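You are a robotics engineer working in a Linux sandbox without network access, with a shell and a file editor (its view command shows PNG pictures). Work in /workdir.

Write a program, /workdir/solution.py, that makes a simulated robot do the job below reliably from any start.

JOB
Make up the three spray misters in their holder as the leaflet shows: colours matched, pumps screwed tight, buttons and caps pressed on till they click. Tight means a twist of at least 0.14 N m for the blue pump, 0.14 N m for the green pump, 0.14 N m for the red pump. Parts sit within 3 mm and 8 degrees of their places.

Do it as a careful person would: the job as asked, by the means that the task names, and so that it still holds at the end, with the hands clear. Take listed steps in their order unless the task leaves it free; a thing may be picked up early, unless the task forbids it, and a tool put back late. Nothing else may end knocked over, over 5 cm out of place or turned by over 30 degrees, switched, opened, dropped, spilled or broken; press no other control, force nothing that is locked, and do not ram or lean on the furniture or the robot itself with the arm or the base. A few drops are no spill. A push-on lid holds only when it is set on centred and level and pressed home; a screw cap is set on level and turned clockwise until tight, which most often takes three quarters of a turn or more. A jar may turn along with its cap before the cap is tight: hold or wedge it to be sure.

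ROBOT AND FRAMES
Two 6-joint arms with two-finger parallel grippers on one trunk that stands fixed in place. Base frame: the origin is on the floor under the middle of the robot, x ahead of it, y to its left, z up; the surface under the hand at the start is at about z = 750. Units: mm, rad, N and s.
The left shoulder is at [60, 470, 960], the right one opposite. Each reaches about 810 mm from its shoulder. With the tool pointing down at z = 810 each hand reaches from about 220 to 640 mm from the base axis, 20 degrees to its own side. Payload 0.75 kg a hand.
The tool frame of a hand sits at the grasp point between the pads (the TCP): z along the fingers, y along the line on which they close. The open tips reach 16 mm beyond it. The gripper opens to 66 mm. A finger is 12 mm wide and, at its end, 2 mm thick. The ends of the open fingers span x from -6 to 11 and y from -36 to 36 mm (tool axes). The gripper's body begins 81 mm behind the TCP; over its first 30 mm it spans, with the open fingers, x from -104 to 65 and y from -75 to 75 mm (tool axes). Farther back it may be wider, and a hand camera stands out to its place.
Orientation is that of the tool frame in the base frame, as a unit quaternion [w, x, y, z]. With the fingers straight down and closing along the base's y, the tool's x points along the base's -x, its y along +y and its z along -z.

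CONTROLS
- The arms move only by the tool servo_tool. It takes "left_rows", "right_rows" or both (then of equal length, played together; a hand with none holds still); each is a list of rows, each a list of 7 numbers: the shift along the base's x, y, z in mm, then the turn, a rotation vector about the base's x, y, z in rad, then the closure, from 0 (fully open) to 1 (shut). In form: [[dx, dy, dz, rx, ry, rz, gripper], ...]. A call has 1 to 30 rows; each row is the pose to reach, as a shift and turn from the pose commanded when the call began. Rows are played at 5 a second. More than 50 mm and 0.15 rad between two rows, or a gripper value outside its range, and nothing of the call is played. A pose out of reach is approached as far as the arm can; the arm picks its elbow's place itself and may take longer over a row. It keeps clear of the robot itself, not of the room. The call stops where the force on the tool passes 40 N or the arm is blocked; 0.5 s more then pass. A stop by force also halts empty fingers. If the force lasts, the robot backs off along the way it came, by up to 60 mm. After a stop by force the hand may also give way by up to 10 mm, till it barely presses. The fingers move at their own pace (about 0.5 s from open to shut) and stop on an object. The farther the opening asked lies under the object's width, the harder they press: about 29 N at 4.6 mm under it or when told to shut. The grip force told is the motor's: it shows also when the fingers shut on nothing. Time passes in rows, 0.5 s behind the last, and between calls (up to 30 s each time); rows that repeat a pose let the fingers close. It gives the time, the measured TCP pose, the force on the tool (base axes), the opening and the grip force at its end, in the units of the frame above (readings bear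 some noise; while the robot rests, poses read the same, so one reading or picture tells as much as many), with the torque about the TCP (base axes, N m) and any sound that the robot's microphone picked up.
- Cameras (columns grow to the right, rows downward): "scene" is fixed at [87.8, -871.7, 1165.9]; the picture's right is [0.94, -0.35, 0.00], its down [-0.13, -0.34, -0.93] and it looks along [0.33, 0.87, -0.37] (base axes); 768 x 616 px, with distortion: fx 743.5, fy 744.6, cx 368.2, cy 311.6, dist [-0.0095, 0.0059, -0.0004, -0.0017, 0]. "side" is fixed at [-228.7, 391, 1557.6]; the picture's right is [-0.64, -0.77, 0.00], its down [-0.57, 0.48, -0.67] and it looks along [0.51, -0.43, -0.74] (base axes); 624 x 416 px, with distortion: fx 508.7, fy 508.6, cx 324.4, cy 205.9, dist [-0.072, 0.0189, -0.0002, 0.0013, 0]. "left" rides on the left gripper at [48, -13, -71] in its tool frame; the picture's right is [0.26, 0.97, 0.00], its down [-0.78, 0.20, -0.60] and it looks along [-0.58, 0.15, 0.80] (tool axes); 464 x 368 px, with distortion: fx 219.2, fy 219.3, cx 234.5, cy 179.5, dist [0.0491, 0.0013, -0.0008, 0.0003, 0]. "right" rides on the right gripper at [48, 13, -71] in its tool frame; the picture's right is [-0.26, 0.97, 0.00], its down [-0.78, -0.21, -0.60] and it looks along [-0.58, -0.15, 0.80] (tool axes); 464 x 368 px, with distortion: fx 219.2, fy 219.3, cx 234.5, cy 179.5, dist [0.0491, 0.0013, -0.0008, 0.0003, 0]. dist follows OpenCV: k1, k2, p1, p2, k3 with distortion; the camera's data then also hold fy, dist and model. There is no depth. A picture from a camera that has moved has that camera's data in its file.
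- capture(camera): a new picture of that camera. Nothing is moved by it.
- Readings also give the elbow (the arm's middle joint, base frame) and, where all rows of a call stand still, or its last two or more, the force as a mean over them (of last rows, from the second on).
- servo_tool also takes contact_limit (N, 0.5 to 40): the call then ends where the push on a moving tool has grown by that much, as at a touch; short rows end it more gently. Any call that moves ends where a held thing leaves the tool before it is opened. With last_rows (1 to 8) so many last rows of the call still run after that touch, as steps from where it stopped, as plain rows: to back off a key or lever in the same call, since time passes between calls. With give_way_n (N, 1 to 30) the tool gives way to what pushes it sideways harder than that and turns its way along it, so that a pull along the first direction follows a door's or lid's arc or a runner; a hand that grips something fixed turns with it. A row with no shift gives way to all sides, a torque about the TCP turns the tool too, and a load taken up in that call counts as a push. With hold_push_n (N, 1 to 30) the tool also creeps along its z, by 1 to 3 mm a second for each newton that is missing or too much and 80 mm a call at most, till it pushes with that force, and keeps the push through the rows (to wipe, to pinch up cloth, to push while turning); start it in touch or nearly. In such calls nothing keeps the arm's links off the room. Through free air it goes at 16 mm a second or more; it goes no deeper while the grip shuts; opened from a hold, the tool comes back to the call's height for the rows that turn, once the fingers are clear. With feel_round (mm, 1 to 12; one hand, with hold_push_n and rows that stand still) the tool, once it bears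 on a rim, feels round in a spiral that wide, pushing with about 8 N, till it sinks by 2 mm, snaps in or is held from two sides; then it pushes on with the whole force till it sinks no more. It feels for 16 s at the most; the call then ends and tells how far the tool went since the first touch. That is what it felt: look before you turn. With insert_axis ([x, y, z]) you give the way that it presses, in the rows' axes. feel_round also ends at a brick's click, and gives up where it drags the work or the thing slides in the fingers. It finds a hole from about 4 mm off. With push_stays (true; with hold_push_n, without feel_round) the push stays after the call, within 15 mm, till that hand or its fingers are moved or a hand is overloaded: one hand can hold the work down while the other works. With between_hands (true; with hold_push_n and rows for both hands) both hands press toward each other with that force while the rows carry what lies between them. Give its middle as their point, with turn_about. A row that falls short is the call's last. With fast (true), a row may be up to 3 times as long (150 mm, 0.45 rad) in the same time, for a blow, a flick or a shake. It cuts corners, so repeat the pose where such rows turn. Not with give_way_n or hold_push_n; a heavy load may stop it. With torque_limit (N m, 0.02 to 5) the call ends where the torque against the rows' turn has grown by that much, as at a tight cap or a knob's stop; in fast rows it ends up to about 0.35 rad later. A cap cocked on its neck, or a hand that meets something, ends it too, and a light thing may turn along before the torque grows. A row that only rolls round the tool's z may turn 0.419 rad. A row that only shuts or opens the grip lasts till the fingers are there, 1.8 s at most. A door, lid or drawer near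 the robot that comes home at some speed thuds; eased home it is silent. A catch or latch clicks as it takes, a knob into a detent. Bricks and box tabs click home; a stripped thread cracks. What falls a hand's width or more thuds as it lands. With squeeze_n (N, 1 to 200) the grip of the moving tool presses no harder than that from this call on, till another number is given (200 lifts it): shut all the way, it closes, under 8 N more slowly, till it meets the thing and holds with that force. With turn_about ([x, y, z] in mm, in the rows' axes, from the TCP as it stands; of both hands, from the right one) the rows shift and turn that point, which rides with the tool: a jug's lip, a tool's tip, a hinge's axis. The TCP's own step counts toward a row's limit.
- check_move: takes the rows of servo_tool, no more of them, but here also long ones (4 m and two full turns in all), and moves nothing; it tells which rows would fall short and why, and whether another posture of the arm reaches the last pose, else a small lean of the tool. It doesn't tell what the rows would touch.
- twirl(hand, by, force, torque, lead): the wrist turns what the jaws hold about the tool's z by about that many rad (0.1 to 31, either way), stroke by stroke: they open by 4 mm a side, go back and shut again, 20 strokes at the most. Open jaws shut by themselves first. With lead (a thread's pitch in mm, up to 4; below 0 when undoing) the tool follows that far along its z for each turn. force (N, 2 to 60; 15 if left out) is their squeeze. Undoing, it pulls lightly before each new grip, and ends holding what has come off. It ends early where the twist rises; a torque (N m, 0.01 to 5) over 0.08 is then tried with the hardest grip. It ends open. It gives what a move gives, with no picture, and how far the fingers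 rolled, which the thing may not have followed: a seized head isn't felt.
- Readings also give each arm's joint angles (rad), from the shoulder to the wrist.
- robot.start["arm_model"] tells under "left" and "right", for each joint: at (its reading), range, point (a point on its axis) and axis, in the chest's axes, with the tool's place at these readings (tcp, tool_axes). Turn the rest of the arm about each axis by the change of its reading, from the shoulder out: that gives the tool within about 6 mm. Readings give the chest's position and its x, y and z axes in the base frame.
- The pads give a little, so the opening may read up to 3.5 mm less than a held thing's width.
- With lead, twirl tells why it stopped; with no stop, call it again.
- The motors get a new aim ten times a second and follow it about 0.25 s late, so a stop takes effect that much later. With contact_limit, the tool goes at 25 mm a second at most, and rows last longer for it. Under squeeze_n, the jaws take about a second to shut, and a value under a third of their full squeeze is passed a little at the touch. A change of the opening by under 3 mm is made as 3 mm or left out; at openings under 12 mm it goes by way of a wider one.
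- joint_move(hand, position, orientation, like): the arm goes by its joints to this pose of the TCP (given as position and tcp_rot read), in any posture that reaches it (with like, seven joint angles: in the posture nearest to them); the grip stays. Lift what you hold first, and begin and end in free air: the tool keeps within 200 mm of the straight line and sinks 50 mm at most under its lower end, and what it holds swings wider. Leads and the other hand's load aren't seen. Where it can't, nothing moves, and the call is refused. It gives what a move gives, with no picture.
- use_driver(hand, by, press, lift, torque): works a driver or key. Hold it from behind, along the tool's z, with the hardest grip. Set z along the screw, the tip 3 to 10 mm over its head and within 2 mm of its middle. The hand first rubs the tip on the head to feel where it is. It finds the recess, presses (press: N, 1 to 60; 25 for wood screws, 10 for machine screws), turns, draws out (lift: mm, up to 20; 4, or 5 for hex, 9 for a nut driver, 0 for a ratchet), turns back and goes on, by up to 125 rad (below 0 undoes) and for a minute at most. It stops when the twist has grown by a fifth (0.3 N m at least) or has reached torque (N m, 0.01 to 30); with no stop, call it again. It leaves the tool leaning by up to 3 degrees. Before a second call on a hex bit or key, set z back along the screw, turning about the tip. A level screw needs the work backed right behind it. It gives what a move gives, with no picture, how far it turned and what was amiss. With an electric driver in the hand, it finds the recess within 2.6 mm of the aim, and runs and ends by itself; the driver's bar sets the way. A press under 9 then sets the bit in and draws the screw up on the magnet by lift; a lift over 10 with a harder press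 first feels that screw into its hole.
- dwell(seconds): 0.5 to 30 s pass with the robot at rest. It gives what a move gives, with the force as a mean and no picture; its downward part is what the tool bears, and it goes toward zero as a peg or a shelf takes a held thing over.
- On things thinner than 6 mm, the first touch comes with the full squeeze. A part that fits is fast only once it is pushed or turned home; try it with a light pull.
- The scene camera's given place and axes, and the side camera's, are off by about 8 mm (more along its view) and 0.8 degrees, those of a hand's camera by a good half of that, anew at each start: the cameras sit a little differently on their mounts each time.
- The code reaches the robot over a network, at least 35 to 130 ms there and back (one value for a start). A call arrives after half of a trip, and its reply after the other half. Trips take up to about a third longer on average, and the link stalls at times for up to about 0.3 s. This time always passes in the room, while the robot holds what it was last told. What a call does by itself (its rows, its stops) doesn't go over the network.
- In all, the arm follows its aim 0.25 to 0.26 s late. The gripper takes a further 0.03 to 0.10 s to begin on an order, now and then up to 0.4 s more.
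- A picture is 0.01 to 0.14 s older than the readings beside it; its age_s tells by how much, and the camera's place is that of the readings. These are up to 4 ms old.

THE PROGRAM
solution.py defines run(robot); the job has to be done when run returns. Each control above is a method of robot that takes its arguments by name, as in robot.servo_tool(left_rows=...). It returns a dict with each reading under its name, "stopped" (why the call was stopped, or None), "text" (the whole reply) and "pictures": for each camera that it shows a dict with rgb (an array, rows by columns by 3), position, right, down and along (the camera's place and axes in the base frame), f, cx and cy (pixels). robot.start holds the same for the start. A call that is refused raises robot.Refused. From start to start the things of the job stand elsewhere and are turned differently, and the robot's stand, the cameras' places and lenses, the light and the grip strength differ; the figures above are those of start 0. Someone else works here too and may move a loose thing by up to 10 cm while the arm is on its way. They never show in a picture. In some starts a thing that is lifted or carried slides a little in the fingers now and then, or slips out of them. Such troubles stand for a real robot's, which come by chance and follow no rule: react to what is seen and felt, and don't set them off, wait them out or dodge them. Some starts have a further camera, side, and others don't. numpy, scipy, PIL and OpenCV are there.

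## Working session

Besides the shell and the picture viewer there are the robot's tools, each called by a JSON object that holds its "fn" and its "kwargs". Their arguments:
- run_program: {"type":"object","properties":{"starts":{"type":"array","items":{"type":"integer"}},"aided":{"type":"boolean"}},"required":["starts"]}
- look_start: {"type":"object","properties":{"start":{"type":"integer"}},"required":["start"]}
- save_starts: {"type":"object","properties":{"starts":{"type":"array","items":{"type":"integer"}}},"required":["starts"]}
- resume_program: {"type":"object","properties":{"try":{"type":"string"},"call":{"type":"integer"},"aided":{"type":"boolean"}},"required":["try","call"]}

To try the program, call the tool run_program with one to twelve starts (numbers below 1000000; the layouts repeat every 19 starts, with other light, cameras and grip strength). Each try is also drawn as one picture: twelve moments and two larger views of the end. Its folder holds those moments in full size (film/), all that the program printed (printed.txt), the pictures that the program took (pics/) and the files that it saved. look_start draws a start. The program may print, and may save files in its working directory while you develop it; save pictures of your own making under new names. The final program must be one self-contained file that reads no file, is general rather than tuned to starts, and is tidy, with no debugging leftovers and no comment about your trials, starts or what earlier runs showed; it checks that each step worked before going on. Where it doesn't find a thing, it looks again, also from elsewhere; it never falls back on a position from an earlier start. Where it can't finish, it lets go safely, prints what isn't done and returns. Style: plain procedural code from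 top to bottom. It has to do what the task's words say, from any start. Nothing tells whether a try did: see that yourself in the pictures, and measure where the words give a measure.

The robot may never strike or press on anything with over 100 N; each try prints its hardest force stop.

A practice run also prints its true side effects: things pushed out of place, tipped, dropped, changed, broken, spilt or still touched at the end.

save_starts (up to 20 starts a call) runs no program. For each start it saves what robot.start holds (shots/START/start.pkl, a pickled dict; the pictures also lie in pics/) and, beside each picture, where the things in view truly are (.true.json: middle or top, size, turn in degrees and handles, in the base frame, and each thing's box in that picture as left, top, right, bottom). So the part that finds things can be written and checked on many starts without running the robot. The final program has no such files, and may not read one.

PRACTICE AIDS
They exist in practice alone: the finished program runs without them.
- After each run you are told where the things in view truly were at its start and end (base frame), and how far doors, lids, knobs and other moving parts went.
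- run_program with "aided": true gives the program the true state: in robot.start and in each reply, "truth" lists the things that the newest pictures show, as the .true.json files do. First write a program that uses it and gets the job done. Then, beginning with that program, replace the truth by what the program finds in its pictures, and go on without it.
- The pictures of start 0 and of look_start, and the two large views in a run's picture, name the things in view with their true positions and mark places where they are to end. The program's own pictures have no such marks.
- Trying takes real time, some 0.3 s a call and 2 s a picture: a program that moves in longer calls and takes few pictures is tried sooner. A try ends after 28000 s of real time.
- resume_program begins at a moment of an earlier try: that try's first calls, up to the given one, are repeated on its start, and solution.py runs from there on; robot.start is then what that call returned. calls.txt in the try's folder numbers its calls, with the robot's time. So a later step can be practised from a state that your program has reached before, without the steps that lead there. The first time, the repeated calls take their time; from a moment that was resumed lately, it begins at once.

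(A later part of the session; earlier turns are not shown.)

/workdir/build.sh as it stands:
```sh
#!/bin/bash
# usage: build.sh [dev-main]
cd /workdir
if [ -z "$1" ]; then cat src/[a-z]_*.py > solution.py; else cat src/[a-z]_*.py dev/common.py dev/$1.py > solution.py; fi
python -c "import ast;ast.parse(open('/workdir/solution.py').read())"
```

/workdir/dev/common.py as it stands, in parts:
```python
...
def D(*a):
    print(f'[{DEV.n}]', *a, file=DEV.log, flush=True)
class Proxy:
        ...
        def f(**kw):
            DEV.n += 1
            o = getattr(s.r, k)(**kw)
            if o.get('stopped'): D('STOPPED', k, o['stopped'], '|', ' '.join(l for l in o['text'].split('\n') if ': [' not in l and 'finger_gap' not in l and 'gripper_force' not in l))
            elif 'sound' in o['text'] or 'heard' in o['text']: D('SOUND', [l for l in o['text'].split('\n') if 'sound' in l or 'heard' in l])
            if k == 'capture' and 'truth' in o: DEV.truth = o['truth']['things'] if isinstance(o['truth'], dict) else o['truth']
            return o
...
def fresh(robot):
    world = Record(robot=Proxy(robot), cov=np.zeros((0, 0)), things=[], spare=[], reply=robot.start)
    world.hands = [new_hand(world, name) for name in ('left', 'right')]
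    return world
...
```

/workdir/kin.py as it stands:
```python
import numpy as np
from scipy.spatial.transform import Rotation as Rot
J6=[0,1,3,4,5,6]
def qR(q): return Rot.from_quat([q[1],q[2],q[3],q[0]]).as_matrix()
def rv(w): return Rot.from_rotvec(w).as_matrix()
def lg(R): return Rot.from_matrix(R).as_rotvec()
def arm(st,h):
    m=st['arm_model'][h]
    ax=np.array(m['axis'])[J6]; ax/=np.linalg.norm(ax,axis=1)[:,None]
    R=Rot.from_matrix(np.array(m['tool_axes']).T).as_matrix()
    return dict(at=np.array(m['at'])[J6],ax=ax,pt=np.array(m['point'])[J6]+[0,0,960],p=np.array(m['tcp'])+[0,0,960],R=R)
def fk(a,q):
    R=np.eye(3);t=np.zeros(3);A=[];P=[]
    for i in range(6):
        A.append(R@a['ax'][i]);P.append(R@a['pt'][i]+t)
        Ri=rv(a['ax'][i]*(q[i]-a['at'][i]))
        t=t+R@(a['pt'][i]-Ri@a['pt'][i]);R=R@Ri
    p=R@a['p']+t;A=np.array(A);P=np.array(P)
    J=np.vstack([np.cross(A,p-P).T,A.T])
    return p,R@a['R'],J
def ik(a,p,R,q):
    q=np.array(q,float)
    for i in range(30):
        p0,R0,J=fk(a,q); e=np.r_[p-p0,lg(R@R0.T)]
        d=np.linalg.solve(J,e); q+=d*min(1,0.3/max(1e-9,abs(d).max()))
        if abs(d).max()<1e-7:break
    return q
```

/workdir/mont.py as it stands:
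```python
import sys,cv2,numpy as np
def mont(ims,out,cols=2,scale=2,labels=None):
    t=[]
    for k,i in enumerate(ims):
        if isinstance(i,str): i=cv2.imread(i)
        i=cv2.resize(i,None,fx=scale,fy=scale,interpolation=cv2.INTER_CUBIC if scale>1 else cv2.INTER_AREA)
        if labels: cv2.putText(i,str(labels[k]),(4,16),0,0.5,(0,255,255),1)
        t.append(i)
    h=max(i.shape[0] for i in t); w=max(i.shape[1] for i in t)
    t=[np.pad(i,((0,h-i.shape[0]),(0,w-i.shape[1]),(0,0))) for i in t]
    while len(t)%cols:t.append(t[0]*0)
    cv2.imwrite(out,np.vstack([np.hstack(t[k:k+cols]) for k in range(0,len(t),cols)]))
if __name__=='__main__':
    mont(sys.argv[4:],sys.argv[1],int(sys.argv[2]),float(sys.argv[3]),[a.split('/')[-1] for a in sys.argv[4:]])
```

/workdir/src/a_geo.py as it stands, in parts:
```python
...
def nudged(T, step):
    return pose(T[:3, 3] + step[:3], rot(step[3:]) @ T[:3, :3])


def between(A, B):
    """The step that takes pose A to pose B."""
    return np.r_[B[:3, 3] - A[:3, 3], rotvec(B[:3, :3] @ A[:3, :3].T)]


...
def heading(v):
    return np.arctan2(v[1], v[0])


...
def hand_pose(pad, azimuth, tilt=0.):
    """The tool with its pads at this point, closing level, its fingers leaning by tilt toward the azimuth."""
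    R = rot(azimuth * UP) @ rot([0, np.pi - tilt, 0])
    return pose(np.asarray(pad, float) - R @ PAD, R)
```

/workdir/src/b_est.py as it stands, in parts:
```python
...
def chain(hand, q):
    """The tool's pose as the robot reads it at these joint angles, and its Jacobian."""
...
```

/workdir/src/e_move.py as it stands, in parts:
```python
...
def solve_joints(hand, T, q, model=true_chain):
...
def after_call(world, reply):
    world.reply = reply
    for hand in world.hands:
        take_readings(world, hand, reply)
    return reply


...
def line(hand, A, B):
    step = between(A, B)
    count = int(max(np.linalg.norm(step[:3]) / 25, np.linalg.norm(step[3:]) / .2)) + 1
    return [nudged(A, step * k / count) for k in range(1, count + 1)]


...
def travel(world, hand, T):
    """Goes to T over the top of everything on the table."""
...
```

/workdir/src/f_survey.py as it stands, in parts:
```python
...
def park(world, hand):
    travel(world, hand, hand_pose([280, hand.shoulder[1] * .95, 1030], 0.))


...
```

```bash
cd /workdir/runs/006_start9; cut -c1-260 log.txt | head -75; ls
```

```text
[21] hol [339.9  -2.2 750. ] 9 0
[21] pumR [ 374.7 -292.5  754.3] 6 0
[21] pumG [ 379.1 -363.   753.6] 8 0
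[21] pumB [ 370.3 -222.2  754.4] 6 0
[21] tub [ 425.  -228.7  761.3] 4 0
[21] tub [ 428.8 -288.8  761.5] 4 0
[21] but [ 325.7 -285.2  753.5] 2 0
[21] but [ 322.1 -225.1  753.5] 2 0
[21] tub [ 433.2 -349.4  760.5] 3 0
[21] but [ 329.4 -345.5  753.7] 1 0
[21] cap [ 286.3 -370.5  753.4] 1 0
[21] rinG [314.8 271.7 754.1] 4 0
[21] rinR [307.5 412.4 754.1] 2 0
[21] rinB [311.2 342.  754.1] 2 0
[21] botB [414.7 270.3 754.3] 2 0
[21] botR [410.8 346.9 753.9] 3 0
[21] botG [406.9 423.5 753.5] 2 0
[21] CHECKPOINT survey
[21] plan 0 [ 10.  337.5 -68.3]
[23] look l [411.2 348.3 928.7] botR:0.95 botG:0.79 botB:0.95 
[26] look l [411.5 346.8 896.4] botR:0.94 botB:0.97 botG:0.87 
[31] look l [409.9 345.8 873.8] botR:0.93 botB:0.96 botG:0.79 
[36] look l [409.7 346.7 873.9] botR:0.73 botB:0.96 botG:0.85 held p=[ 1.2  0.1 10.4] ax=[-9.5  0. ]
[38] look l [408.5 347.8 897.6] botR:0.73 botG:0.97 botB:0.97 held p=[ 1.2  0.1 10.4] ax=[-9.3  0. ]
[38] gap 20.8 ([415.0, 344.0, 838.0], -85.0, 0, [778.0, 898.0]) [408.2 347.3 777.1]
[40] look l [278.1 -83.  916.8] botR:0.72 tub:0.70 tub:0.65 held p=[ 1.2  0.  10.4] ax=[-9.3  0. ]
[45] look l [279.8 -79.8 913.2] botR:0.73 tub:0.74 tub:0.67 held p=[ 1.2  0.  10.5] ax=[-9.3  0. ]
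[45] off [ 1.5  1.7 -1.3] [   0.3    0.5 -179.9] play [ 2.  10.   3.8  1.   1.3  0.5] lag [  6.5  -5.8 -15.2 -13.1   3.8   5.7] true ([282.0, -82.0, 852.0], -133.0, 0, [792.0, 913.0]) ([343.0, -5.0, 767.0], -131.0, 0, [750.0, 784.0])
[48] look l [278.5 -81.2 908.9] botR:0.74 tub:0.73 tub:0.67 held p=[ 1.1  0.  10.5] ax=[-9.3  0. ]
[48] off [-0.3 -0.4  0.4] [  -0.    -0.1 -179.8] play [ 2.  10.   3.8  2.   1.3  0.5] lag [  5.4  -6.  -11.4 -10.6   3.3   3.7] true ([281.0, -84.0, 848.0], -132.0, 0, [788.0, 908.0]) ([343.0, -5.0, 767.0], -131.0, 0, [750.0, 784.0])
[53] look l [278.9 -81.3 904.9] botR:0.72 tub:0.73 tub:0.72 held p=[ 1.1  0.  10.5] ax=[-9.2  0. ]
[53] off [ 0.2 -0.9 -2.6] [   0.1   -0.3 -179.8] play [2.  9.5 0.5 1.7 0.5 2.3] lag [  3.9  -5.5 -23.7 -13.8  13.1   2.1] true ([281.0, -84.0, 844.0], -133.0, 1, [784.0, 904.0]) ([343.0, -5.0, 767.0], -131.0, 0, [750.0, 784.0])
[54]   step left 31.4 miss [ 0.1 -0.   2.7] [-0.2  0.2 -0.3] F [ 0.3 -2.6  1.6]
[55]   step left 31.1 miss [1.1 0.6 2.9] [-0.  -0.  -0.2] F [-2.9  6.  -0.6]
[56]   step left 31.1 miss [1.  0.6 2.9] [-0.  -0.1 -0.2] F [-1.9  6.2 -0.7]
[57] look l [279.8 -80.2 904.6] botR:0.72 tub:0.71 tub:0.71 held p=[ 1.1  0.  10.5] ax=[-9.2  0. ]
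[57] end False [98.9  5.5 34.1] ([282.0, -83.0, 844.0], -133.0, 0, [784.0, 904.0])
[60] look l [279.4 -79.2 936.1] botR:0.93 tub:0.73 but:1.00 pumB:0.89 tub:0.66 but:0.76 
[60] seated [99.1  4.4 14.3] ([281.0, -83.0, 822.0], -131.0, 0, [762.0, 882.0])
[60] plan 1 [  0.  338.4 -59.2]
[62] look l [414.4 422.4 933. ] botG:0.93 botB:1.00 
[67] look l [409.3 421.8 896.4] botG:0.92 botB:1.00 
[71] look l [409.2 421.2 874.3] botG:0.94 
[73] look l [408.6 420.6 874.3] botG:0.73 botB:1.00 held p=[ 2.2 -0.2 10.6] ax=[0.3 0.2]
[75] look l [406.6 420.2 896.9] botG:0.73 botB:0.97 held p=[ 2.2 -0.2 10.6] ax=[0.3 0.2]
[75] gap 20.3 ([411.0, 418.0, 837.0], -93.0, 1, [776.0, 897.0]) [403.8 420.1 776.3]
[77] look l [343.5  -7.  919.5] botG:0.70 hol:0.93 botR:0.98 held p=[ 2.1 -0.2 10.7] ax=[0.3 0.2]
[82] look l [346.3  -4.8 912.4] botG:0.70 hol:0.94 botR:0.96 held p=[ 2.1 -0.2 10.7] ax=[0.2 0.3]
[82] off [ 0.5  3.5 -2.3] [  -0.6    0.6 -179.9] play [1.3 9.7 2.3 0.5 0.5 0.5] lag [  6.4   0.5 -25.6 -14.    5.2   5. ] true ([348.0, -5.0, 851.0], -132.0, 1, [790.0, 911.0]) ([343.0, -5.0, 767.0], -131.0, 0, [750.0, 784.0])
[87] look l [345.2  -9.  912.2] botG:0.71 hol:0.96 botR:0.97 held p=[ 2.1 -0.2 10.7] ax=[0.2 0.3]
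[87] off [ 0.6 -2.2  3.5] [   0.4   -0.6 -180. ] play [1.9 9.7 2.3 0.5 4.4 0.5] lag [  3.5  -2.2 -21.9 -14.8   9.2   6.5] true ([348.0, -10.0, 850.0], -132.0, 0, [790.0, 911.0]) ([343.0, -5.0, 767.0], -131.0, 0, [750.0, 784.0])
[92] look l [345.2  -8.1 909.5] botG:0.70 hol:0.95 botR:0.96 held p=[ 2.1 -0.2 10.7] ax=[0.2 0.3]
[92] off [ 0.2 -0.8  1.8] [ -0.1   0.2 179.8] play [ 1.9 10.4  3.6  0.5  3.3  0.7] lag [  4.9   0.9 -25.3 -10.   10.7   5.3] true ([348.0, -9.0, 848.0], -132.0, 1, [788.0, 908.0]) ([343.0, -5.0, 767.0], -131.0, 0, [750.0, 784.0])
[93]   step left 35.8 miss [ 0.2 -0.6  1.4] [-0.1  0.   0.2] F [-2.4  3.5  0. ]
[94]   step left 34.1 miss [ 0.2 -1.2  1.8] [-0.2 -0.   0.1] F [ 3.6 -5.7  0.5]
[95]   step left 33.0 miss [ 0.3 -1.3  2.7] [-0.3 -0.   0.1] F [ 4.6 -6.5  0.4]
[96]   step left 32.7 miss [ 0.3 -1.3  3. ] [-0.3 -0.   0.1] F [ 3.5 -6.2  0.1]
[97] look l [345.4  -8.8 906.3] botG:0.70 hol:0.96 botR:0.96 held p=[ 2.1 -0.2 10.7] ax=[0.2 0.3]
[97] end False [ 1.2  6.5 35.6] ([348.0, -9.0, 844.0], -132.0, 0, [784.0, 905.0])
[100] look l [345.7  -8.6 936.5] botG:0.90 hol:0.90 botR:0.97 tub:0.79 
[100] seated [-0.1  4.8 14.1] ([347.0, -8.0, 822.0], -133.0, 0, [762.0, 882.0])
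[100] plan 2 [  0.  362.4 -48.9]
[102] look l [422.  268.2 929.6] botB:0.92 
[104] look l [419.1 270.9 897. ] botB:0.92 
[107] look l [418.9 270.3 872.9] botB:0.94 
[109] look l [419.3 270.2 872.8] botB:0.56 held p=[ 3.   0.4 10.4] ax=[-0.2 -0.1]
[111] look l [417.  271.1 894.6] botB:0.62 held p=[ 3.   0.5 10.5] ax=[-0.3 -0.1]
[111] gap 20.8 ([418.0, 268.0, 836.0], -80.0, 0, [776.0, 896.0]) [413.6 272.2 774.1]
[113] look l [409.   67.1 920.3] botB:0.69 botG:0.94 held p=[ 3.1  0.4 10.2] ax=[-0.3 -0.2]
[118] look l [411.6  67.3 916.2] botB:0.70 botG:0.93 held p=[ 3.1  0.4 10. ] ax=[-0.3 -0.3]
[118] off [ 0.8 -0.3  2.1] [   0.3   -0.2 -179.8] play [ 1.9 11.8  6.9  0.6  5.   1.4] lag [  5.4  -6.5 -15.  -16.5   2.8   7.5] true ([412.0, 66.0, 856.0], -131.0, 1, [796.0, 916.0]) ([343.0, -5.0, 767.0], -131.0, 0, [750.0, 784.0])
[122] look l [411.1  67.7 908.4] botB:0.71 botG:0.98 held p=[3.2 0.4 9.9] ax=[-0.3 -0.3]
[122] off [0.2 0.4 0.5] [   0.2   -0.  -179.9] play [ 1.9 11.8  5.   0.6  2.1  1.4] lag [  6.3   5.2 -30.3 -14.5  14.5   9.2] true ([412.0, 67.0, 848.0], -131.0, 1, [788.0, 908.0]) ([343.0, -5.0, 767.0], -131.0, 0, [750.0, 784.0])
[127] look l [411.   67.4 905.6] botB:0.61 botG:1.00 held p=[3.1 0.4 9.9] ax=[-0.3 -0.3]
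[127] off [-0.4  0.3 -1.3] [  -0.2    0.2 -180. ] play [ 1.9 11.8  6.1  0.7  2.1  1.3] lag [  4.9 -12.8 -15.7 -15.3   0.5   6. ] true ([412.0, 66.0, 845.0], -131.0, 1, [785.0, 906.0]) ([343.0, -5.0, 767.0], -131.0, 0, [750.0, 784.0])
calls.txt
ck_bottles.pkl
ck_survey.pkl
film
film.png
log.txt
o0023.jpg
o0026.jpg
o0031.jpg
o0036.jpg
o0038.jpg
o0040.jpg
o0045.jpg
o0048.jpg
o0053.jpg
o0057.jpg
o0060.jpg
o0062.jpg
o0067.jpg
o0071.jpg
o0073.jpg
o0075.jpg
o0077.jpg
o0082.jpg
o0087.jpg
o0092.jpg
o0097.jpg
o0100.jpg
o0102.jpg
o0104.jpg
o0107.jpg
o0109.jpg
o0111.jpg
o0113.jpg
o0118.jpg
o0122.jpg
o0127.jpg
o0133.jpg
o0136.jpg
pics
printed.txt
solution.py
```

```bash
cd /workdir; cat > dev/m2.py <<'E'
def main(robot):
    world = fresh(robot); L, R = world.hands; out = []
    park(world, R)
    for p, tilt in ([380, 50, 900], 0), ([440, -60, 900], .45):
        travel(world, L, hand_pose(p, heading(p - L.shoulder), tilt))
        a0 = L.aim.copy(); off = np.zeros(6)
        st = np.array([1, 2, 1.5, 1.5, 1.5, 1.5]) * 1e-3
        def go(off, n=2):
            o = chain(L, L.aim)[0]; L.aim = a0 + off
            r = after_call(world, world.robot.servo_tool(left_rows=[[*between(o, chain(L, L.aim)[0]), 0]] * n))
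            out.append((a0.copy(), L.aim.copy(), L.q.copy(), L.force.copy(), r['t']))
        for k in [1] * 18 + [-1] * 32 + [0] * 3 + [4] * 9 + [-4] * 9 + [16, -16, 16, -16]:
            off = off + k * st; go(off)
    pickle.dump(out, open('out.pkl', 'wb'))
E
./build.sh m2
```

```text
(no output)
```

{"fn": "run_program", "kwargs": {"starts": [9]}}

```text
start 9: the program ran to its end; ended at 154 s after 153 calls; force stops 0; side effects: none; picture: runs/007_start9/film.png
truly, at the start (base frame, mm): bottle holder middle [343.0, -5.0, 767.0], turned -131.0 degrees; blue bottle middle [420.0, 267.0, 814.0], turned -80.0 degrees; blue neck ring middle [317.0, 339.0, 758.0], turned -88.0 degrees; dip tube middle [426.0, -232.0, 818.0], turned -87.0 degrees; green bottle middle [414.0, 419.0, 814.0], turned -94.0 degrees; green neck ring middle [320.0, 269.0, 758.0], turned -88.0 degrees; dip tube middle [429.0, -291.0, 818.0], turned -87.0 degrees; red bottle middle [417.0, 343.0, 814.0], turned -85.0 degrees; red neck ring middle [314.0, 409.0, 758.0], turned -88.0 degrees; dip tube middle [432.0, -351.0, 818.0], turned -87.0 degrees; blue pump middle [370.0, -224.0, 772.0], turned -87.0 degrees; spray button middle [322.0, -227.0, 761.0], turned -87.0 degrees; dust cap middle [280.0, -251.0, 769.0], turned -87.0 degrees; green pump middle [378.0, -364.0, 772.0], turned -87.0 degrees; spray button middle [325.0, -287.0, 761.0], turned -87.0 degrees; dust cap middle [283.0, -311.0, 769.0], turned -87.0 degrees
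truly, at the end (base frame, mm): bottle holder middle [343.0, -5.0, 767.0], turned -131.0 degrees; blue bottle middle [420.0, 267.0, 814.0], turned -80.0 degrees; blue neck ring middle [317.0, 339.0, 758.0], turned -88.0 degrees; dip tube middle [426.0, -232.0, 818.0], turned -87.0 degrees; green bottle middle [414.0, 419.0, 814.0], turned -94.0 degrees; green neck ring middle [320.0, 269.0, 758.0], turned -88.0 degrees; dip tube middle [429.0, -291.0, 818.0], turned -87.0 degrees; red bottle middle [417.0, 343.0, 814.0], turned -85.0 degrees; red neck ring middle [314.0, 409.0, 758.0], turned -88.0 degrees; dip tube middle [432.0, -351.0, 818.0], turned -87.0 degrees; blue pump middle [370.0, -224.0, 772.0], turned -87.0 degrees; spray button middle [322.0, -227.0, 761.0], turned -87.0 degrees; dust cap middle [280.0, -251.0, 769.0], turned -87.0 degrees; green pump middle [378.0, -364.0, 772.0], turned -87.0 degrees; spray button middle [325.0, -287.0, 761.0], turned -87.0 degrees; dust cap middle [283.0, -311.0, 769.0], turned -87.0 degrees
calls 153 real 76
```

```bash
cd /workdir; cat > plot.py <<'E'
import numpy as np,cv2
def plot(series,w=520,h=260,title=''):
    im=np.full((h,w,3),255,'uint8');X=np.concatenate([s[0] for s in series]);Y=np.concatenate([s[1] for s in series])
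    x0,x1,y0,y1=X.min(),X.max(),Y.min(),Y.max();f=lambda x,y:(int(30+(x-x0)/(x1-x0+1e-9)*(w-40)),int(h-15-(y-y0)/(y1-y0+1e-9)*(h-30)))
    st=10**np.floor(np.log10((y1-y0)/2+1e-9))
    if (y1-y0)/st>10: st*=2
    for y in np.arange(np.ceil(y0/st)*st,y1,st):
        cv2.line(im,f(x0,y),f(x1,y),(220,220,220),1);cv2.putText(im,f'{y:g}',(0,f(x0,y)[1]+4),0,.35,(0,0,0),1)
    for s,c in zip(series,[(200,0,0),(0,0,220),(0,150,0),(0,160,200),(150,0,150),(0,0,0)]*5):
        p=[f(a,b) for a,b in zip(*s)];cv2.polylines(im,[np.array(p)],False,c,1)
        for a in p:cv2.circle(im,a,2,c,-1)
    cv2.putText(im,title,(40,12),0,.45,(0,0,0),1);return im
E
python - <<'E'
import pickle,numpy as np
from plot import plot
from mont import mont
o=pickle.load(open('runs/007_start9/out.pkl','rb'));n=len(o)//2;ims=[]
for j in range(6):
  for k in range(2):
    s=o[k*n:(k+1)*n];a=np.array([e[1]-e[0] for e in s])*1e3;q=np.array([e[2]-e[0] for e in s])*1e3
    ims.append(plot([(np.arange(n),a[:,j]),(np.arange(n),q[:,j])],440,260,f'J{j+1} posture {k} {s[0][0][j]:.2f}'))
mont(ims,'v/a.png',4,1)
E
```

```text
(no output)
```

View /workdir/v/a.png

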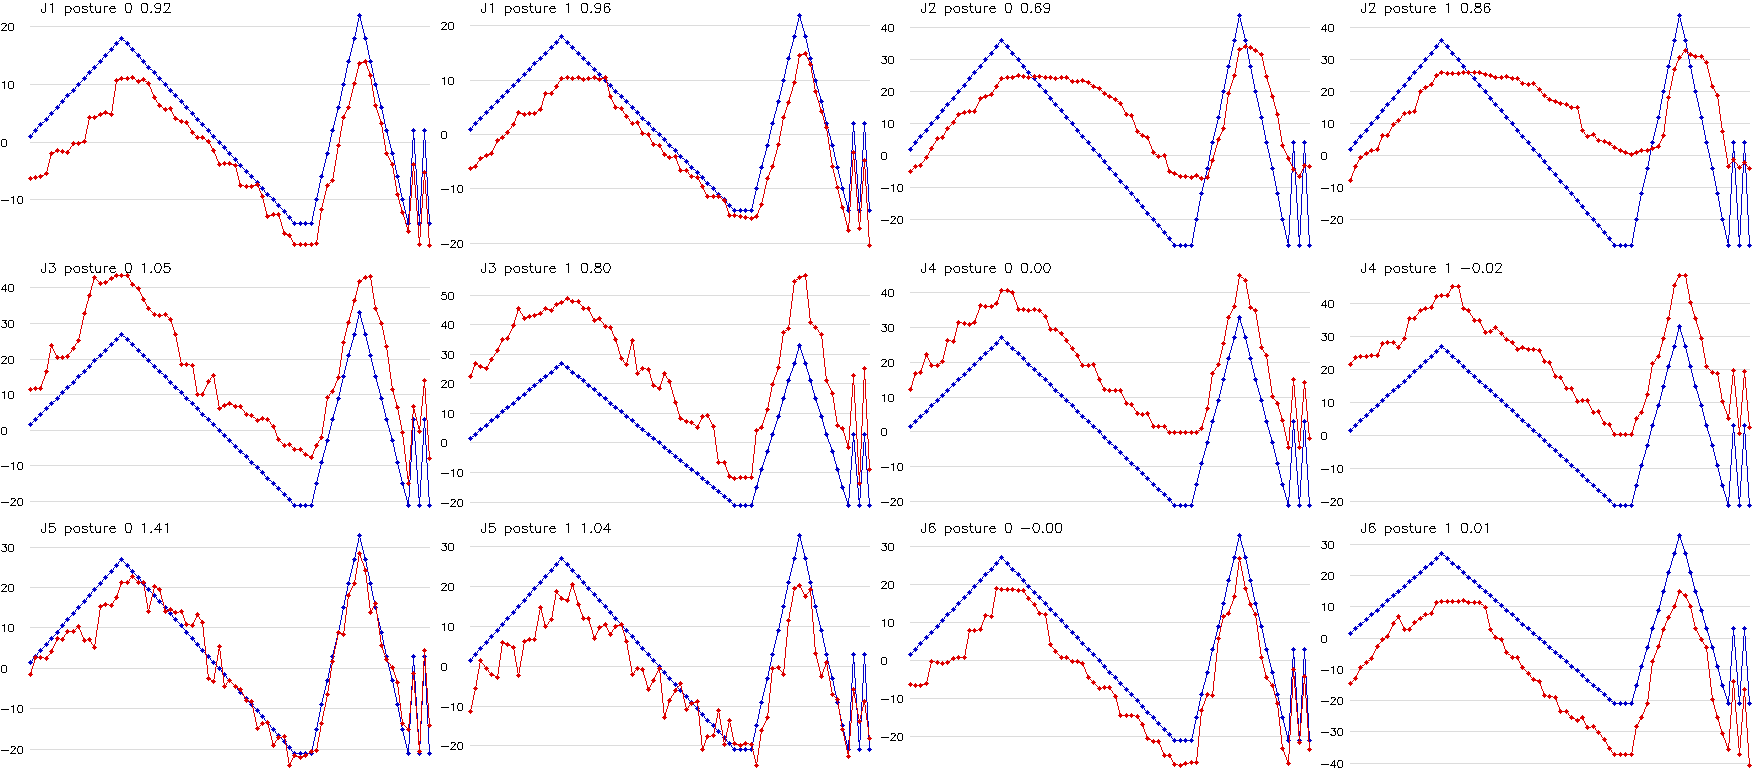

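```bash
cd /workdir; python - <<'E'
import pickle,numpy as np
np.set_printoptions(precision=1,suppress=True,linewidth=200)
from kin import *
a=arm(pickle.load(open('shots/9/start.pkl','rb')),'left')
o=pickle.load(open('runs/007_start9/out.pkl','rb'));n=len(o)//2
s=o[n:]
for k in list(range(2,18))+list(range(30,53)):
    e=s[k];p,R,J=fk(a,e[2]);p1,R1,_=fk(a,e[1])
    print(k,(e[2]-s[k-1][2])*1e3,'lag',(e[2]-e[1])*1e3,'cart',p-p1,lg(R@R1.T)*1e3,'F',e[3],round(e[4]-s[k-1][4],2))
E
tail -3 runs/007_start9/calls.txt | cut -c1-300
```

```text
2 [ 1.4  2.9 -1.1  0.3  6.9  3.6] lag [ -7.4  -6.5  21.3  19.5  -3.2 -13.8] cart [-0.9  3.7 -3.7] [ 1.7 17.9 -3.2] F [-6.5  9.5 -0.2] 1.0
3 [ 0.5  1.  -0.5 -0.2 -1.8  1.6] lag [ -7.9  -7.5  19.2  17.8  -6.5 -13.7] cart [ 0.2  3.2 -1.9] [-2.6 12.9 -2.7] F [ 1.4 -0.4  1. ] 0.9
4 [ 0.4  1.2  3.1  0.4 -1.7  1.3] lag [ -8.5  -8.3  20.8  16.7  -9.6 -13.9] cart [ 0.9  3.3 -1.8] [-3.9 10.6 -2.4] F [-3.6  4.4  0. ] 1.0
5 [ 2.4  0.1  3.1  0.1 -0.7  3.8] lag [ -7.1 -10.1  22.4  15.3 -11.9 -11.6] cart [ 0.4  2.8 -1. ] [-5.7  8.9 -1.8] F [-1.5  1.7  2.5] 0.9
6 [0.5 4.5 3.6 3.5 8.9 2.2] lag [ -7.6  -7.7  24.5  17.3  -4.5 -10.9] cart [-0.7  4.4 -3.9] [ 2.7 17.6 -0.4] F [-6.2  8.8 -0.8] 1.0
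7 [ 1.  -0.   0.5  0.5 -0.6  1. ] lag [ -7.5  -9.7  23.5  16.3  -6.6 -11.4] cart [-0.2  3.8 -2.1] [-0.9 13.7 -0.9] F [-0.8  2.1  0.5] 1.0
8 [ 1.4  3.5  4.3 -0.1 -0.6  4. ] lag [-7.2 -8.2 26.3 14.7 -8.7 -8.8] cart [-0.4  4.1 -3.9] [ 1.2 14.5  0.9] F [-5.6  8.7 -0.9] 0.9
9 [ 2.2  1.3  5.7 -1.6 -7.   2.2] lag [ -5.9  -8.9  30.4  11.6 -17.2  -8.1] cart [-0.2  3.5 -4.4] [-1.2  9.4  0. ] F [ 1.3 -2.3  1.9] 1.0
10 [-0.4  2.1 -3.3  2.8  8.3 -4.3] lag [ -7.4  -8.8  25.7  12.9 -10.4 -13.8] cart [ 0.3  4.  -3.2] [ 1.   9.9 -3.7] F [-3.1  5.1  0.3] 0.9
11 [0.2 0.2 0.7 6.1 0.6 0.2] lag [ -8.2 -10.6  24.9  17.5 -11.2 -15.1] cart [ 0.3  3.5 -1.6] [-4.2 11.2 -3.4] F [ 0.7 -2.4  2.2] 1.0
12 [ 0.1  0.3  0.3 -0.1  0.   2. ] lag [ -9.1 -12.3  23.7  15.9 -12.7 -14.6] cart [1.4 3.4 0.1] [-7.   7.6 -2.2] F [-0.8  1.3  1.6] 0.9
13 [0.8 6.5 0.8 2.4 8.  1.5] lag [ -9.3  -7.9  22.9  16.8  -6.2 -14.7] cart [ 0.6  4.5 -3. ] [ 0.7 14.2 -1.9] F [-5.9  7.8  0.6] 1.0
14 [ 2.8  1.3  1.6  0.7 -4.8  1.2] lag [ -7.5  -8.6  23.1  16.  -12.6 -15. ] cart [ 0.4  3.  -2.1] [-4.4  9.6 -4. ] F [ 1.3 -1.8  1.4] 1.0
15 [-0.   0.9 -0.6  0.3  1.9  0.2] lag [ -8.5  -9.7  20.9  14.9 -12.2 -16.2] cart [ 1.4  3.  -0.6] [-6.   6.6 -4.3] F [-1.1  0.6  2.1] 0.9
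16 [1.4 2.8 1.8 3.1 7.1 3.7] lag [ -8.1  -9.   21.3  16.5  -6.6 -14.1] cart [ 0.3  3.7 -1.6] [-1.9 12.5 -2.5] F [-1.8  3.5  0.4] 1.0
17 [ 1.4  1.   0.6  0.4 -2.   0.4] lag [ -7.7  -9.9  20.4  15.4 -10.1 -15.2] cart [ 0.7  2.9 -0.4] [-5.4  8.2 -4. ] F [-0.2 -0.8  1.5] 1.0
30 [-1.4 -0.7  8.3 -1.  -8.3 -1.8] lag [ -3.1  14.1  27.3  20.6  -9.6 -13.8] cart [ -4.3   3.4 -18.6] [17.5 30.5 -7.1] F [-1.4  0.9 -1.8] 1.0
31 [  0.3  -0.1 -11.4  -2.2   1.6  -0. ] lag [ -1.8  16.   17.4  19.9  -6.5 -12.3] cart [ -4.    1.7 -16.4] [13.6 27.6 -7.2] F [ 3.9 -5.3 -0.2] 0.9
32 [-2.  -1.4  1.6  0.8 -0.4 -3.1] lag [ -2.7  16.6  20.6  22.2  -5.4 -13.9] cart [ -4.4   2.6 -18.1] [16.5 31.8 -7.5] F [ 0.2 -0.3 -1.7] 1.0
33 [-0.3 -0.4 -0.1 -0.5 -5.  -1.9] lag [ -2.1  18.2  21.9  23.2  -8.9 -14.3] cart [ -4.7   2.  -19.4] [15.7 32.1 -8.4] F [ 6.2 -9.2 -0.8] 0.9
34 [-1.8  0.2 -5.6 -0.2  2.3 -1.8] lag [ -2.9  20.4  17.8  24.5  -5.  -14.6] cart [ -4.4   2.1 -19.6] [16.6 34.2 -7.8] F [ 5.1 -7.8 -1.1] 1.0
35 [-0.2 -1.8 -0.7 -0.1  3.  -0.9] lag [ -2.1  20.6  18.6  25.9  -0.5 -14. ] cart [ -5.5   2.4 -20.4] [20.1 38.6 -8. ] F [-0.3  1.  -3.2] 1.0
36 [ -1.6  -1.7   5.   -3.6 -12.3  -4.4] lag [ -2.7  20.9  25.1  23.8 -11.4 -16.9] cart [ -4.6   2.4 -22.2] [ 18.7  33.6 -10.3] F [ 7.4 -9.9 -1.1] 0.9
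37 [-0.6 -1.2 -2.9 -0.1  4.2 -0.1] lag [ -2.3  21.7  23.7  25.2  -5.7 -15.6] cart [ -5.4   2.7 -22.7] [21.8 38.1 -9.4] F [-0.4 -0.3 -3.6] 1.1
38 [ 0.2 -0.7 -6.8 -4.3  2.6 -0.6] lag [ -1.1  23.   18.4  22.4  -1.6 -14.6] cart [ -5.4   2.2 -21.9] [ 23.2  36.2 -10. ] F [ 2.3 -3.5 -1.1] 1.0
39 [-2.6 -0.5 -5.5 -0.4  1.9 -4.3] lag [ -2.7  24.4  14.4  23.5   1.7 -17.5] cart [ -4.6   2.5 -21.6] [ 23.9  36.6 -10.9] F [ 0.1 -0.9 -2.3] 0.9
40 [ 0.  -0.6 -1.1 -3.2 -6.6 -0. ] lag [ -1.7  25.9  14.8  21.8  -3.4 -16. ] cart [ -4.4   1.6 -22.3] [ 21.9  33.8 -10.8] F [ 4.3 -7.1 -1.5] 1.0
41 [-1.1 -0.7 -0.3  0.   1.6 -1.8] lag [ -1.8  27.2  16.   23.4  -0.3 -16.3] cart [ -5.1   2.2 -24. ] [ 25.7  38.2 -10.8] F [ 1.8 -1.8 -2.4] 1.0
42 [-0.1 -0.  -1.8 -4.2  0.4 -1.1] lag [ -0.8  29.2  15.7  20.7   1.7 -15.9] cart [ -5.4   2.3 -25.3] [ 30.1  38.3 -11.7] F [ 3.2 -5.  -2. ] 1.0
43 [ -1.7  -7.4   3.8   0.3 -12.2   1. ] lag [ -1.5  23.8  21.   22.5  -9.  -13.4] cart [ -4.6   1.4 -23. ] [19.6 34.3 -8.8] F [  6.9 -10.9  -0.6] 1.0
44 [-1.9 -1.7  0.5  0.   3.3 -3.1] lag [ -2.4  24.1  23.   24.   -4.2 -15. ] cart [ -5.    2.6 -24.4] [24.9 39.2 -9.2] F [ 0.2 -0.3 -3. ] 0.9
45 [-0.1  0.3 -3.9 -3.5  0.2  0.2] lag [ -1.5  26.4  20.5  22.   -2.5 -13.3] cart [ -5.1   2.3 -25.2] [27.  39.  -8.8] F [ 3.1 -4.7 -1.7] 1.0
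46 [ -0.   -1.7 -12.3   0.2   6.5  -1.9] lag [ -0.5  26.7   9.7  23.7   5.5 -13.7] cart [ -5.4   1.1 -21.9] [ 24.   38.7 -10. ] F [-0.6  0.7 -3.4] 0.9
47 [-0.7 -0.4  0.3 -3.6 -8.5 -2.2] lag [ -0.1  28.3  11.5  21.6  -1.5 -14.3] cart [ -4.7   0.5 -23.1] [ 22.6  34.7 -11.2] F [ 2.2 -1.9 -2.9] 1.0
48 [-2.8 -0.7 -4.9 -0.1  6.  -3. ] lag [ -2.   29.7   8.1  23.    5.9 -15.8] cart [ -4.3   1.5 -23.4] [ 26.5  38.5 -10.5] F [ 0.   0.5 -3.2] 1.0
49 [ 0.  -1.2 -0.6 -3.  -5.9 -1.9] lag [ -0.9  30.5   9.   21.5   1.5 -16.3] cart [ -4.3   0.8 -23.9] [ 25.5  35.5 -12.1] F [ 1.8 -4.  -2.6] 0.9
50 [-0.1 -0.9  0.3 -0.2 -0.3 -0. ] lag [ -1.   29.6   9.4  21.3   1.2 -16.3] cart [ -4.2   0.8 -23.4] [ 24.9  34.8 -12.1] F [ 2.2 -4.1 -2.5] 1.0
51 [-0.3 -0.8  0.  -0.1  0.4 -0.1] lag [ -1.3  28.9   9.4  21.2   1.6 -16.4] cart [ -4.1   0.9 -23. ] [ 24.7  34.5 -11.9] F [ 2.7 -3.  -2.2] 0.9
52 [-0.2 -0.5 -0.2  0.2 -0.3 -0. ] lag [ -1.4  28.4   9.2  21.4   1.3 -16.4] cart [ -4.    0.9 -22.6] [ 23.8  34.1 -11.7] F [ 1.8 -2.9 -2. ] 1.0
151 152.3 s servo_tool
152 153.2 s servo_tool
153 154.2 s servo_tool
```

```bash
cd /workdir; cat > dev/m2.py <<'E'
def main(robot):
    world = fresh(robot); L, R = world.hands; out = []
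    park(world, R)
    p = np.array([440, -60, 900.])
    travel(world, L, hand_pose(p, heading(p - L.shoulder), .45))
    def go(tag, row, n=2):
        q0 = L.q; o = chain(L, L.aim)[0]; a0 = L.aim
        L.aim = solve_joints(L, nudged(o, np.array(row)), L.aim, chain)
        r = after_call(world, world.robot.servo_tool(left_rows=[[*row, 0]] * n))
        D(tag, 'cmd', (L.aim - a0) * 1e3, 'dq', (L.q - q0) * 1e3, 'dp', between(chain(L, q0)[0], chain(L, L.q)[0])[:3], 'F', L.force)
    for k in range(7): go('tiny', [.01, 0, 0, 0, 0, 0])
    for k in range(2): go('z', [0, 0, -6, 0, 0, 0])
    for k in range(9): go('z1row', [0, 0, -1, 0, 0, 0], 1)
    for k in range(9): go('z5row', [0, 0, -1, 0, 0, 0], 5)
    for j in 2, 4, 0:
        for k in range(9): go(f'J{j+1}', between(chain(L, L.aim)[0], chain(L, L.aim - np.eye(6)[j] * .002)[0]))
E
./build.sh m2
```

```text
(no output)
```

{"fn": "resume_program", "kwargs": {"try": "runs/007_start9", "call": 0}}

```text
refused: call: 1 to 153 in that try
```

{"fn": "resume_program", "kwargs": {"try": "runs/007_start9", "call": 1}}

```text
start 9: the program ran to its end; ended at 3 s after 0 calls; force stops 0; side effects: none; picture: runs/008_start9/film.png
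truly, at the start (base frame, mm): bottle holder middle [343.0, -5.0, 767.0], turned -131.0 degrees; blue bottle middle [420.0, 267.0, 814.0], turned -80.0 degrees; blue neck ring middle [317.0, 339.0, 758.0], turned -88.0 degrees; dip tube middle [426.0, -232.0, 818.0], turned -87.0 degrees; green bottle middle [414.0, 419.0, 814.0], turned -94.0 degrees; green neck ring middle [320.0, 269.0, 758.0], turned -88.0 degrees; dip tube middle [429.0, -291.0, 818.0], turned -87.0 degrees; red bottle middle [417.0, 343.0, 814.0], turned -85.0 degrees; red neck ring middle [314.0, 409.0, 758.0], turned -88.0 degrees; dip tube middle [432.0, -351.0, 818.0], turned -87.0 degrees; blue pump middle [370.0, -224.0, 772.0], turned -87.0 degrees; spray button middle [322.0, -227.0, 761.0], turned -87.0 degrees; dust cap middle [280.0, -251.0, 769.0], turned -87.0 degrees; green pump middle [378.0, -364.0, 772.0], turned -87.0 degrees; spray button middle [325.0, -287.0, 761.0], turned -87.0 degrees; dust cap middle [283.0, -311.0, 769.0], turned -87.0 degrees
truly, at the end (base frame, mm): bottle holder middle [343.0, -5.0, 767.0], turned -131.0 degrees; blue bottle middle [420.0, 267.0, 814.0], turned -80.0 degrees; blue neck ring middle [317.0, 339.0, 758.0], turned -88.0 degrees; dip tube middle [426.0, -232.0, 818.0], turned -87.0 degrees; green bottle middle [414.0, 419.0, 814.0], turned -94.0 degrees; green neck ring middle [320.0, 269.0, 758.0], turned -88.0 degrees; dip tube middle [429.0, -291.0, 818.0], turned -87.0 degrees; red bottle middle [417.0, 343.0, 814.0], turned -85.0 degrees; red neck ring middle [314.0, 409.0, 758.0], turned -88.0 degrees; dip tube middle [432.0, -351.0, 818.0], turned -87.0 degrees; blue pump middle [370.0, -224.0, 772.0], turned -87.0 degrees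; spray button middle [322.0, -227.0, 761.0], turned -87.0 degrees; dust cap middle [280.0, -251.0, 769.0], turned -87.0 degrees; green pump middle [378.0, -364.0, 772.0], turned -87.0 degrees; spray button middle [325.0, -287.0, 761.0], turned -87.0 degrees; dust cap middle [283.0, -311.0, 769.0], turned -87.0 degrees
Traceback (most recent call last):
  File "solution.py", line 946, in run
    try: main(robot)
         ~~~~^^^^^^^
  File "solution.py", line 961, in main
    world = fresh(robot); L, R = world.hands; out = []
  File "solution.py", line 937, in fresh
    world.hands = [new_hand(world, name) for name in ('left', 'right')]
                   ~~~~~~~~^^^^^^^^^^^^^
  File "solution.py", line 116, in new_hand
    model, lens = start['arm_model'][name], start['pictures'][name]
                                            ~~~~~~~~~~~~~~~~~^^^^^^
KeyError: 'left'

calls 0 real 0
```

```bash
cd /workdir; ls runs; cat runs/008*/log.txt
```

```text
002_start0
003_start0
004_start0
004_start12
004_start5
005_start0
005_start19
006_start9
007_start9
008_start9
[0] Traceback (most recent call last):
  File "solution.py", line 946, in run
    try: main(robot)
         ~~~~^^^^^^^
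  File "solution.py", line 961, in main
    world = fresh(robot); L, R = world.hands; out = []
  File "solution.py", line 937, in fresh
    world.hands = [new_hand(world, name) for name in ('left', 'right')]
                   ~~~~~~~~^^^^^^^^^^^^^
  File "solution.py", line 116, in new_hand
    model, lens = start['arm_model'][name], start['pictures'][name]
                                            ~~~~~~~~~~~~~~~~~^^^^^^
KeyError: 'left'
```

{"fn": "run_program", "kwargs": {"starts": [9]}}

```text
start 9: the program ran to its end; ended at 63 s after 56 calls; force stops 0; side effects: none; picture: runs/009_start9/film.png
truly, at the start (base frame, mm): bottle holder middle [343.0, -5.0, 767.0], turned -131.0 degrees; blue bottle middle [420.0, 267.0, 814.0], turned -80.0 degrees; blue neck ring middle [317.0, 339.0, 758.0], turned -88.0 degrees; dip tube middle [426.0, -232.0, 818.0], turned -87.0 degrees; green bottle middle [414.0, 419.0, 814.0], turned -94.0 degrees; green neck ring middle [320.0, 269.0, 758.0], turned -88.0 degrees; dip tube middle [429.0, -291.0, 818.0], turned -87.0 degrees; red bottle middle [417.0, 343.0, 814.0], turned -85.0 degrees; red neck ring middle [314.0, 409.0, 758.0], turned -88.0 degrees; dip tube middle [432.0, -351.0, 818.0], turned -87.0 degrees; blue pump middle [370.0, -224.0, 772.0], turned -87.0 degrees; spray button middle [322.0, -227.0, 761.0], turned -87.0 degrees; dust cap middle [280.0, -251.0, 769.0], turned -87.0 degrees; green pump middle [378.0, -364.0, 772.0], turned -87.0 degrees; spray button middle [325.0, -287.0, 761.0], turned -87.0 degrees; dust cap middle [283.0, -311.0, 769.0], turned -87.0 degrees
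truly, at the end (base frame, mm): bottle holder middle [343.0, -5.0, 767.0], turned -131.0 degrees; blue bottle middle [420.0, 267.0, 814.0], turned -80.0 degrees; blue neck ring middle [317.0, 339.0, 758.0], turned -88.0 degrees; dip tube middle [426.0, -232.0, 818.0], turned -87.0 degrees; green bottle middle [414.0, 419.0, 814.0], turned -94.0 degrees; green neck ring middle [320.0, 269.0, 758.0], turned -88.0 degrees; dip tube middle [429.0, -291.0, 818.0], turned -87.0 degrees; red bottle middle [417.0, 343.0, 814.0], turned -85.0 degrees; red neck ring middle [314.0, 409.0, 758.0], turned -88.0 degrees; dip tube middle [432.0, -351.0, 818.0], turned -87.0 degrees; blue pump middle [370.0, -224.0, 772.0], turned -87.0 degrees; spray button middle [322.0, -227.0, 761.0], turned -87.0 degrees; dust cap middle [280.0, -251.0, 769.0], turned -87.0 degrees; green pump middle [378.0, -364.0, 772.0], turned -87.0 degrees; spray button middle [325.0, -287.0, 761.0], turned -87.0 degrees; dust cap middle [283.0, -311.0, 769.0], turned -87.0 degrees
calls 56 real 43
```

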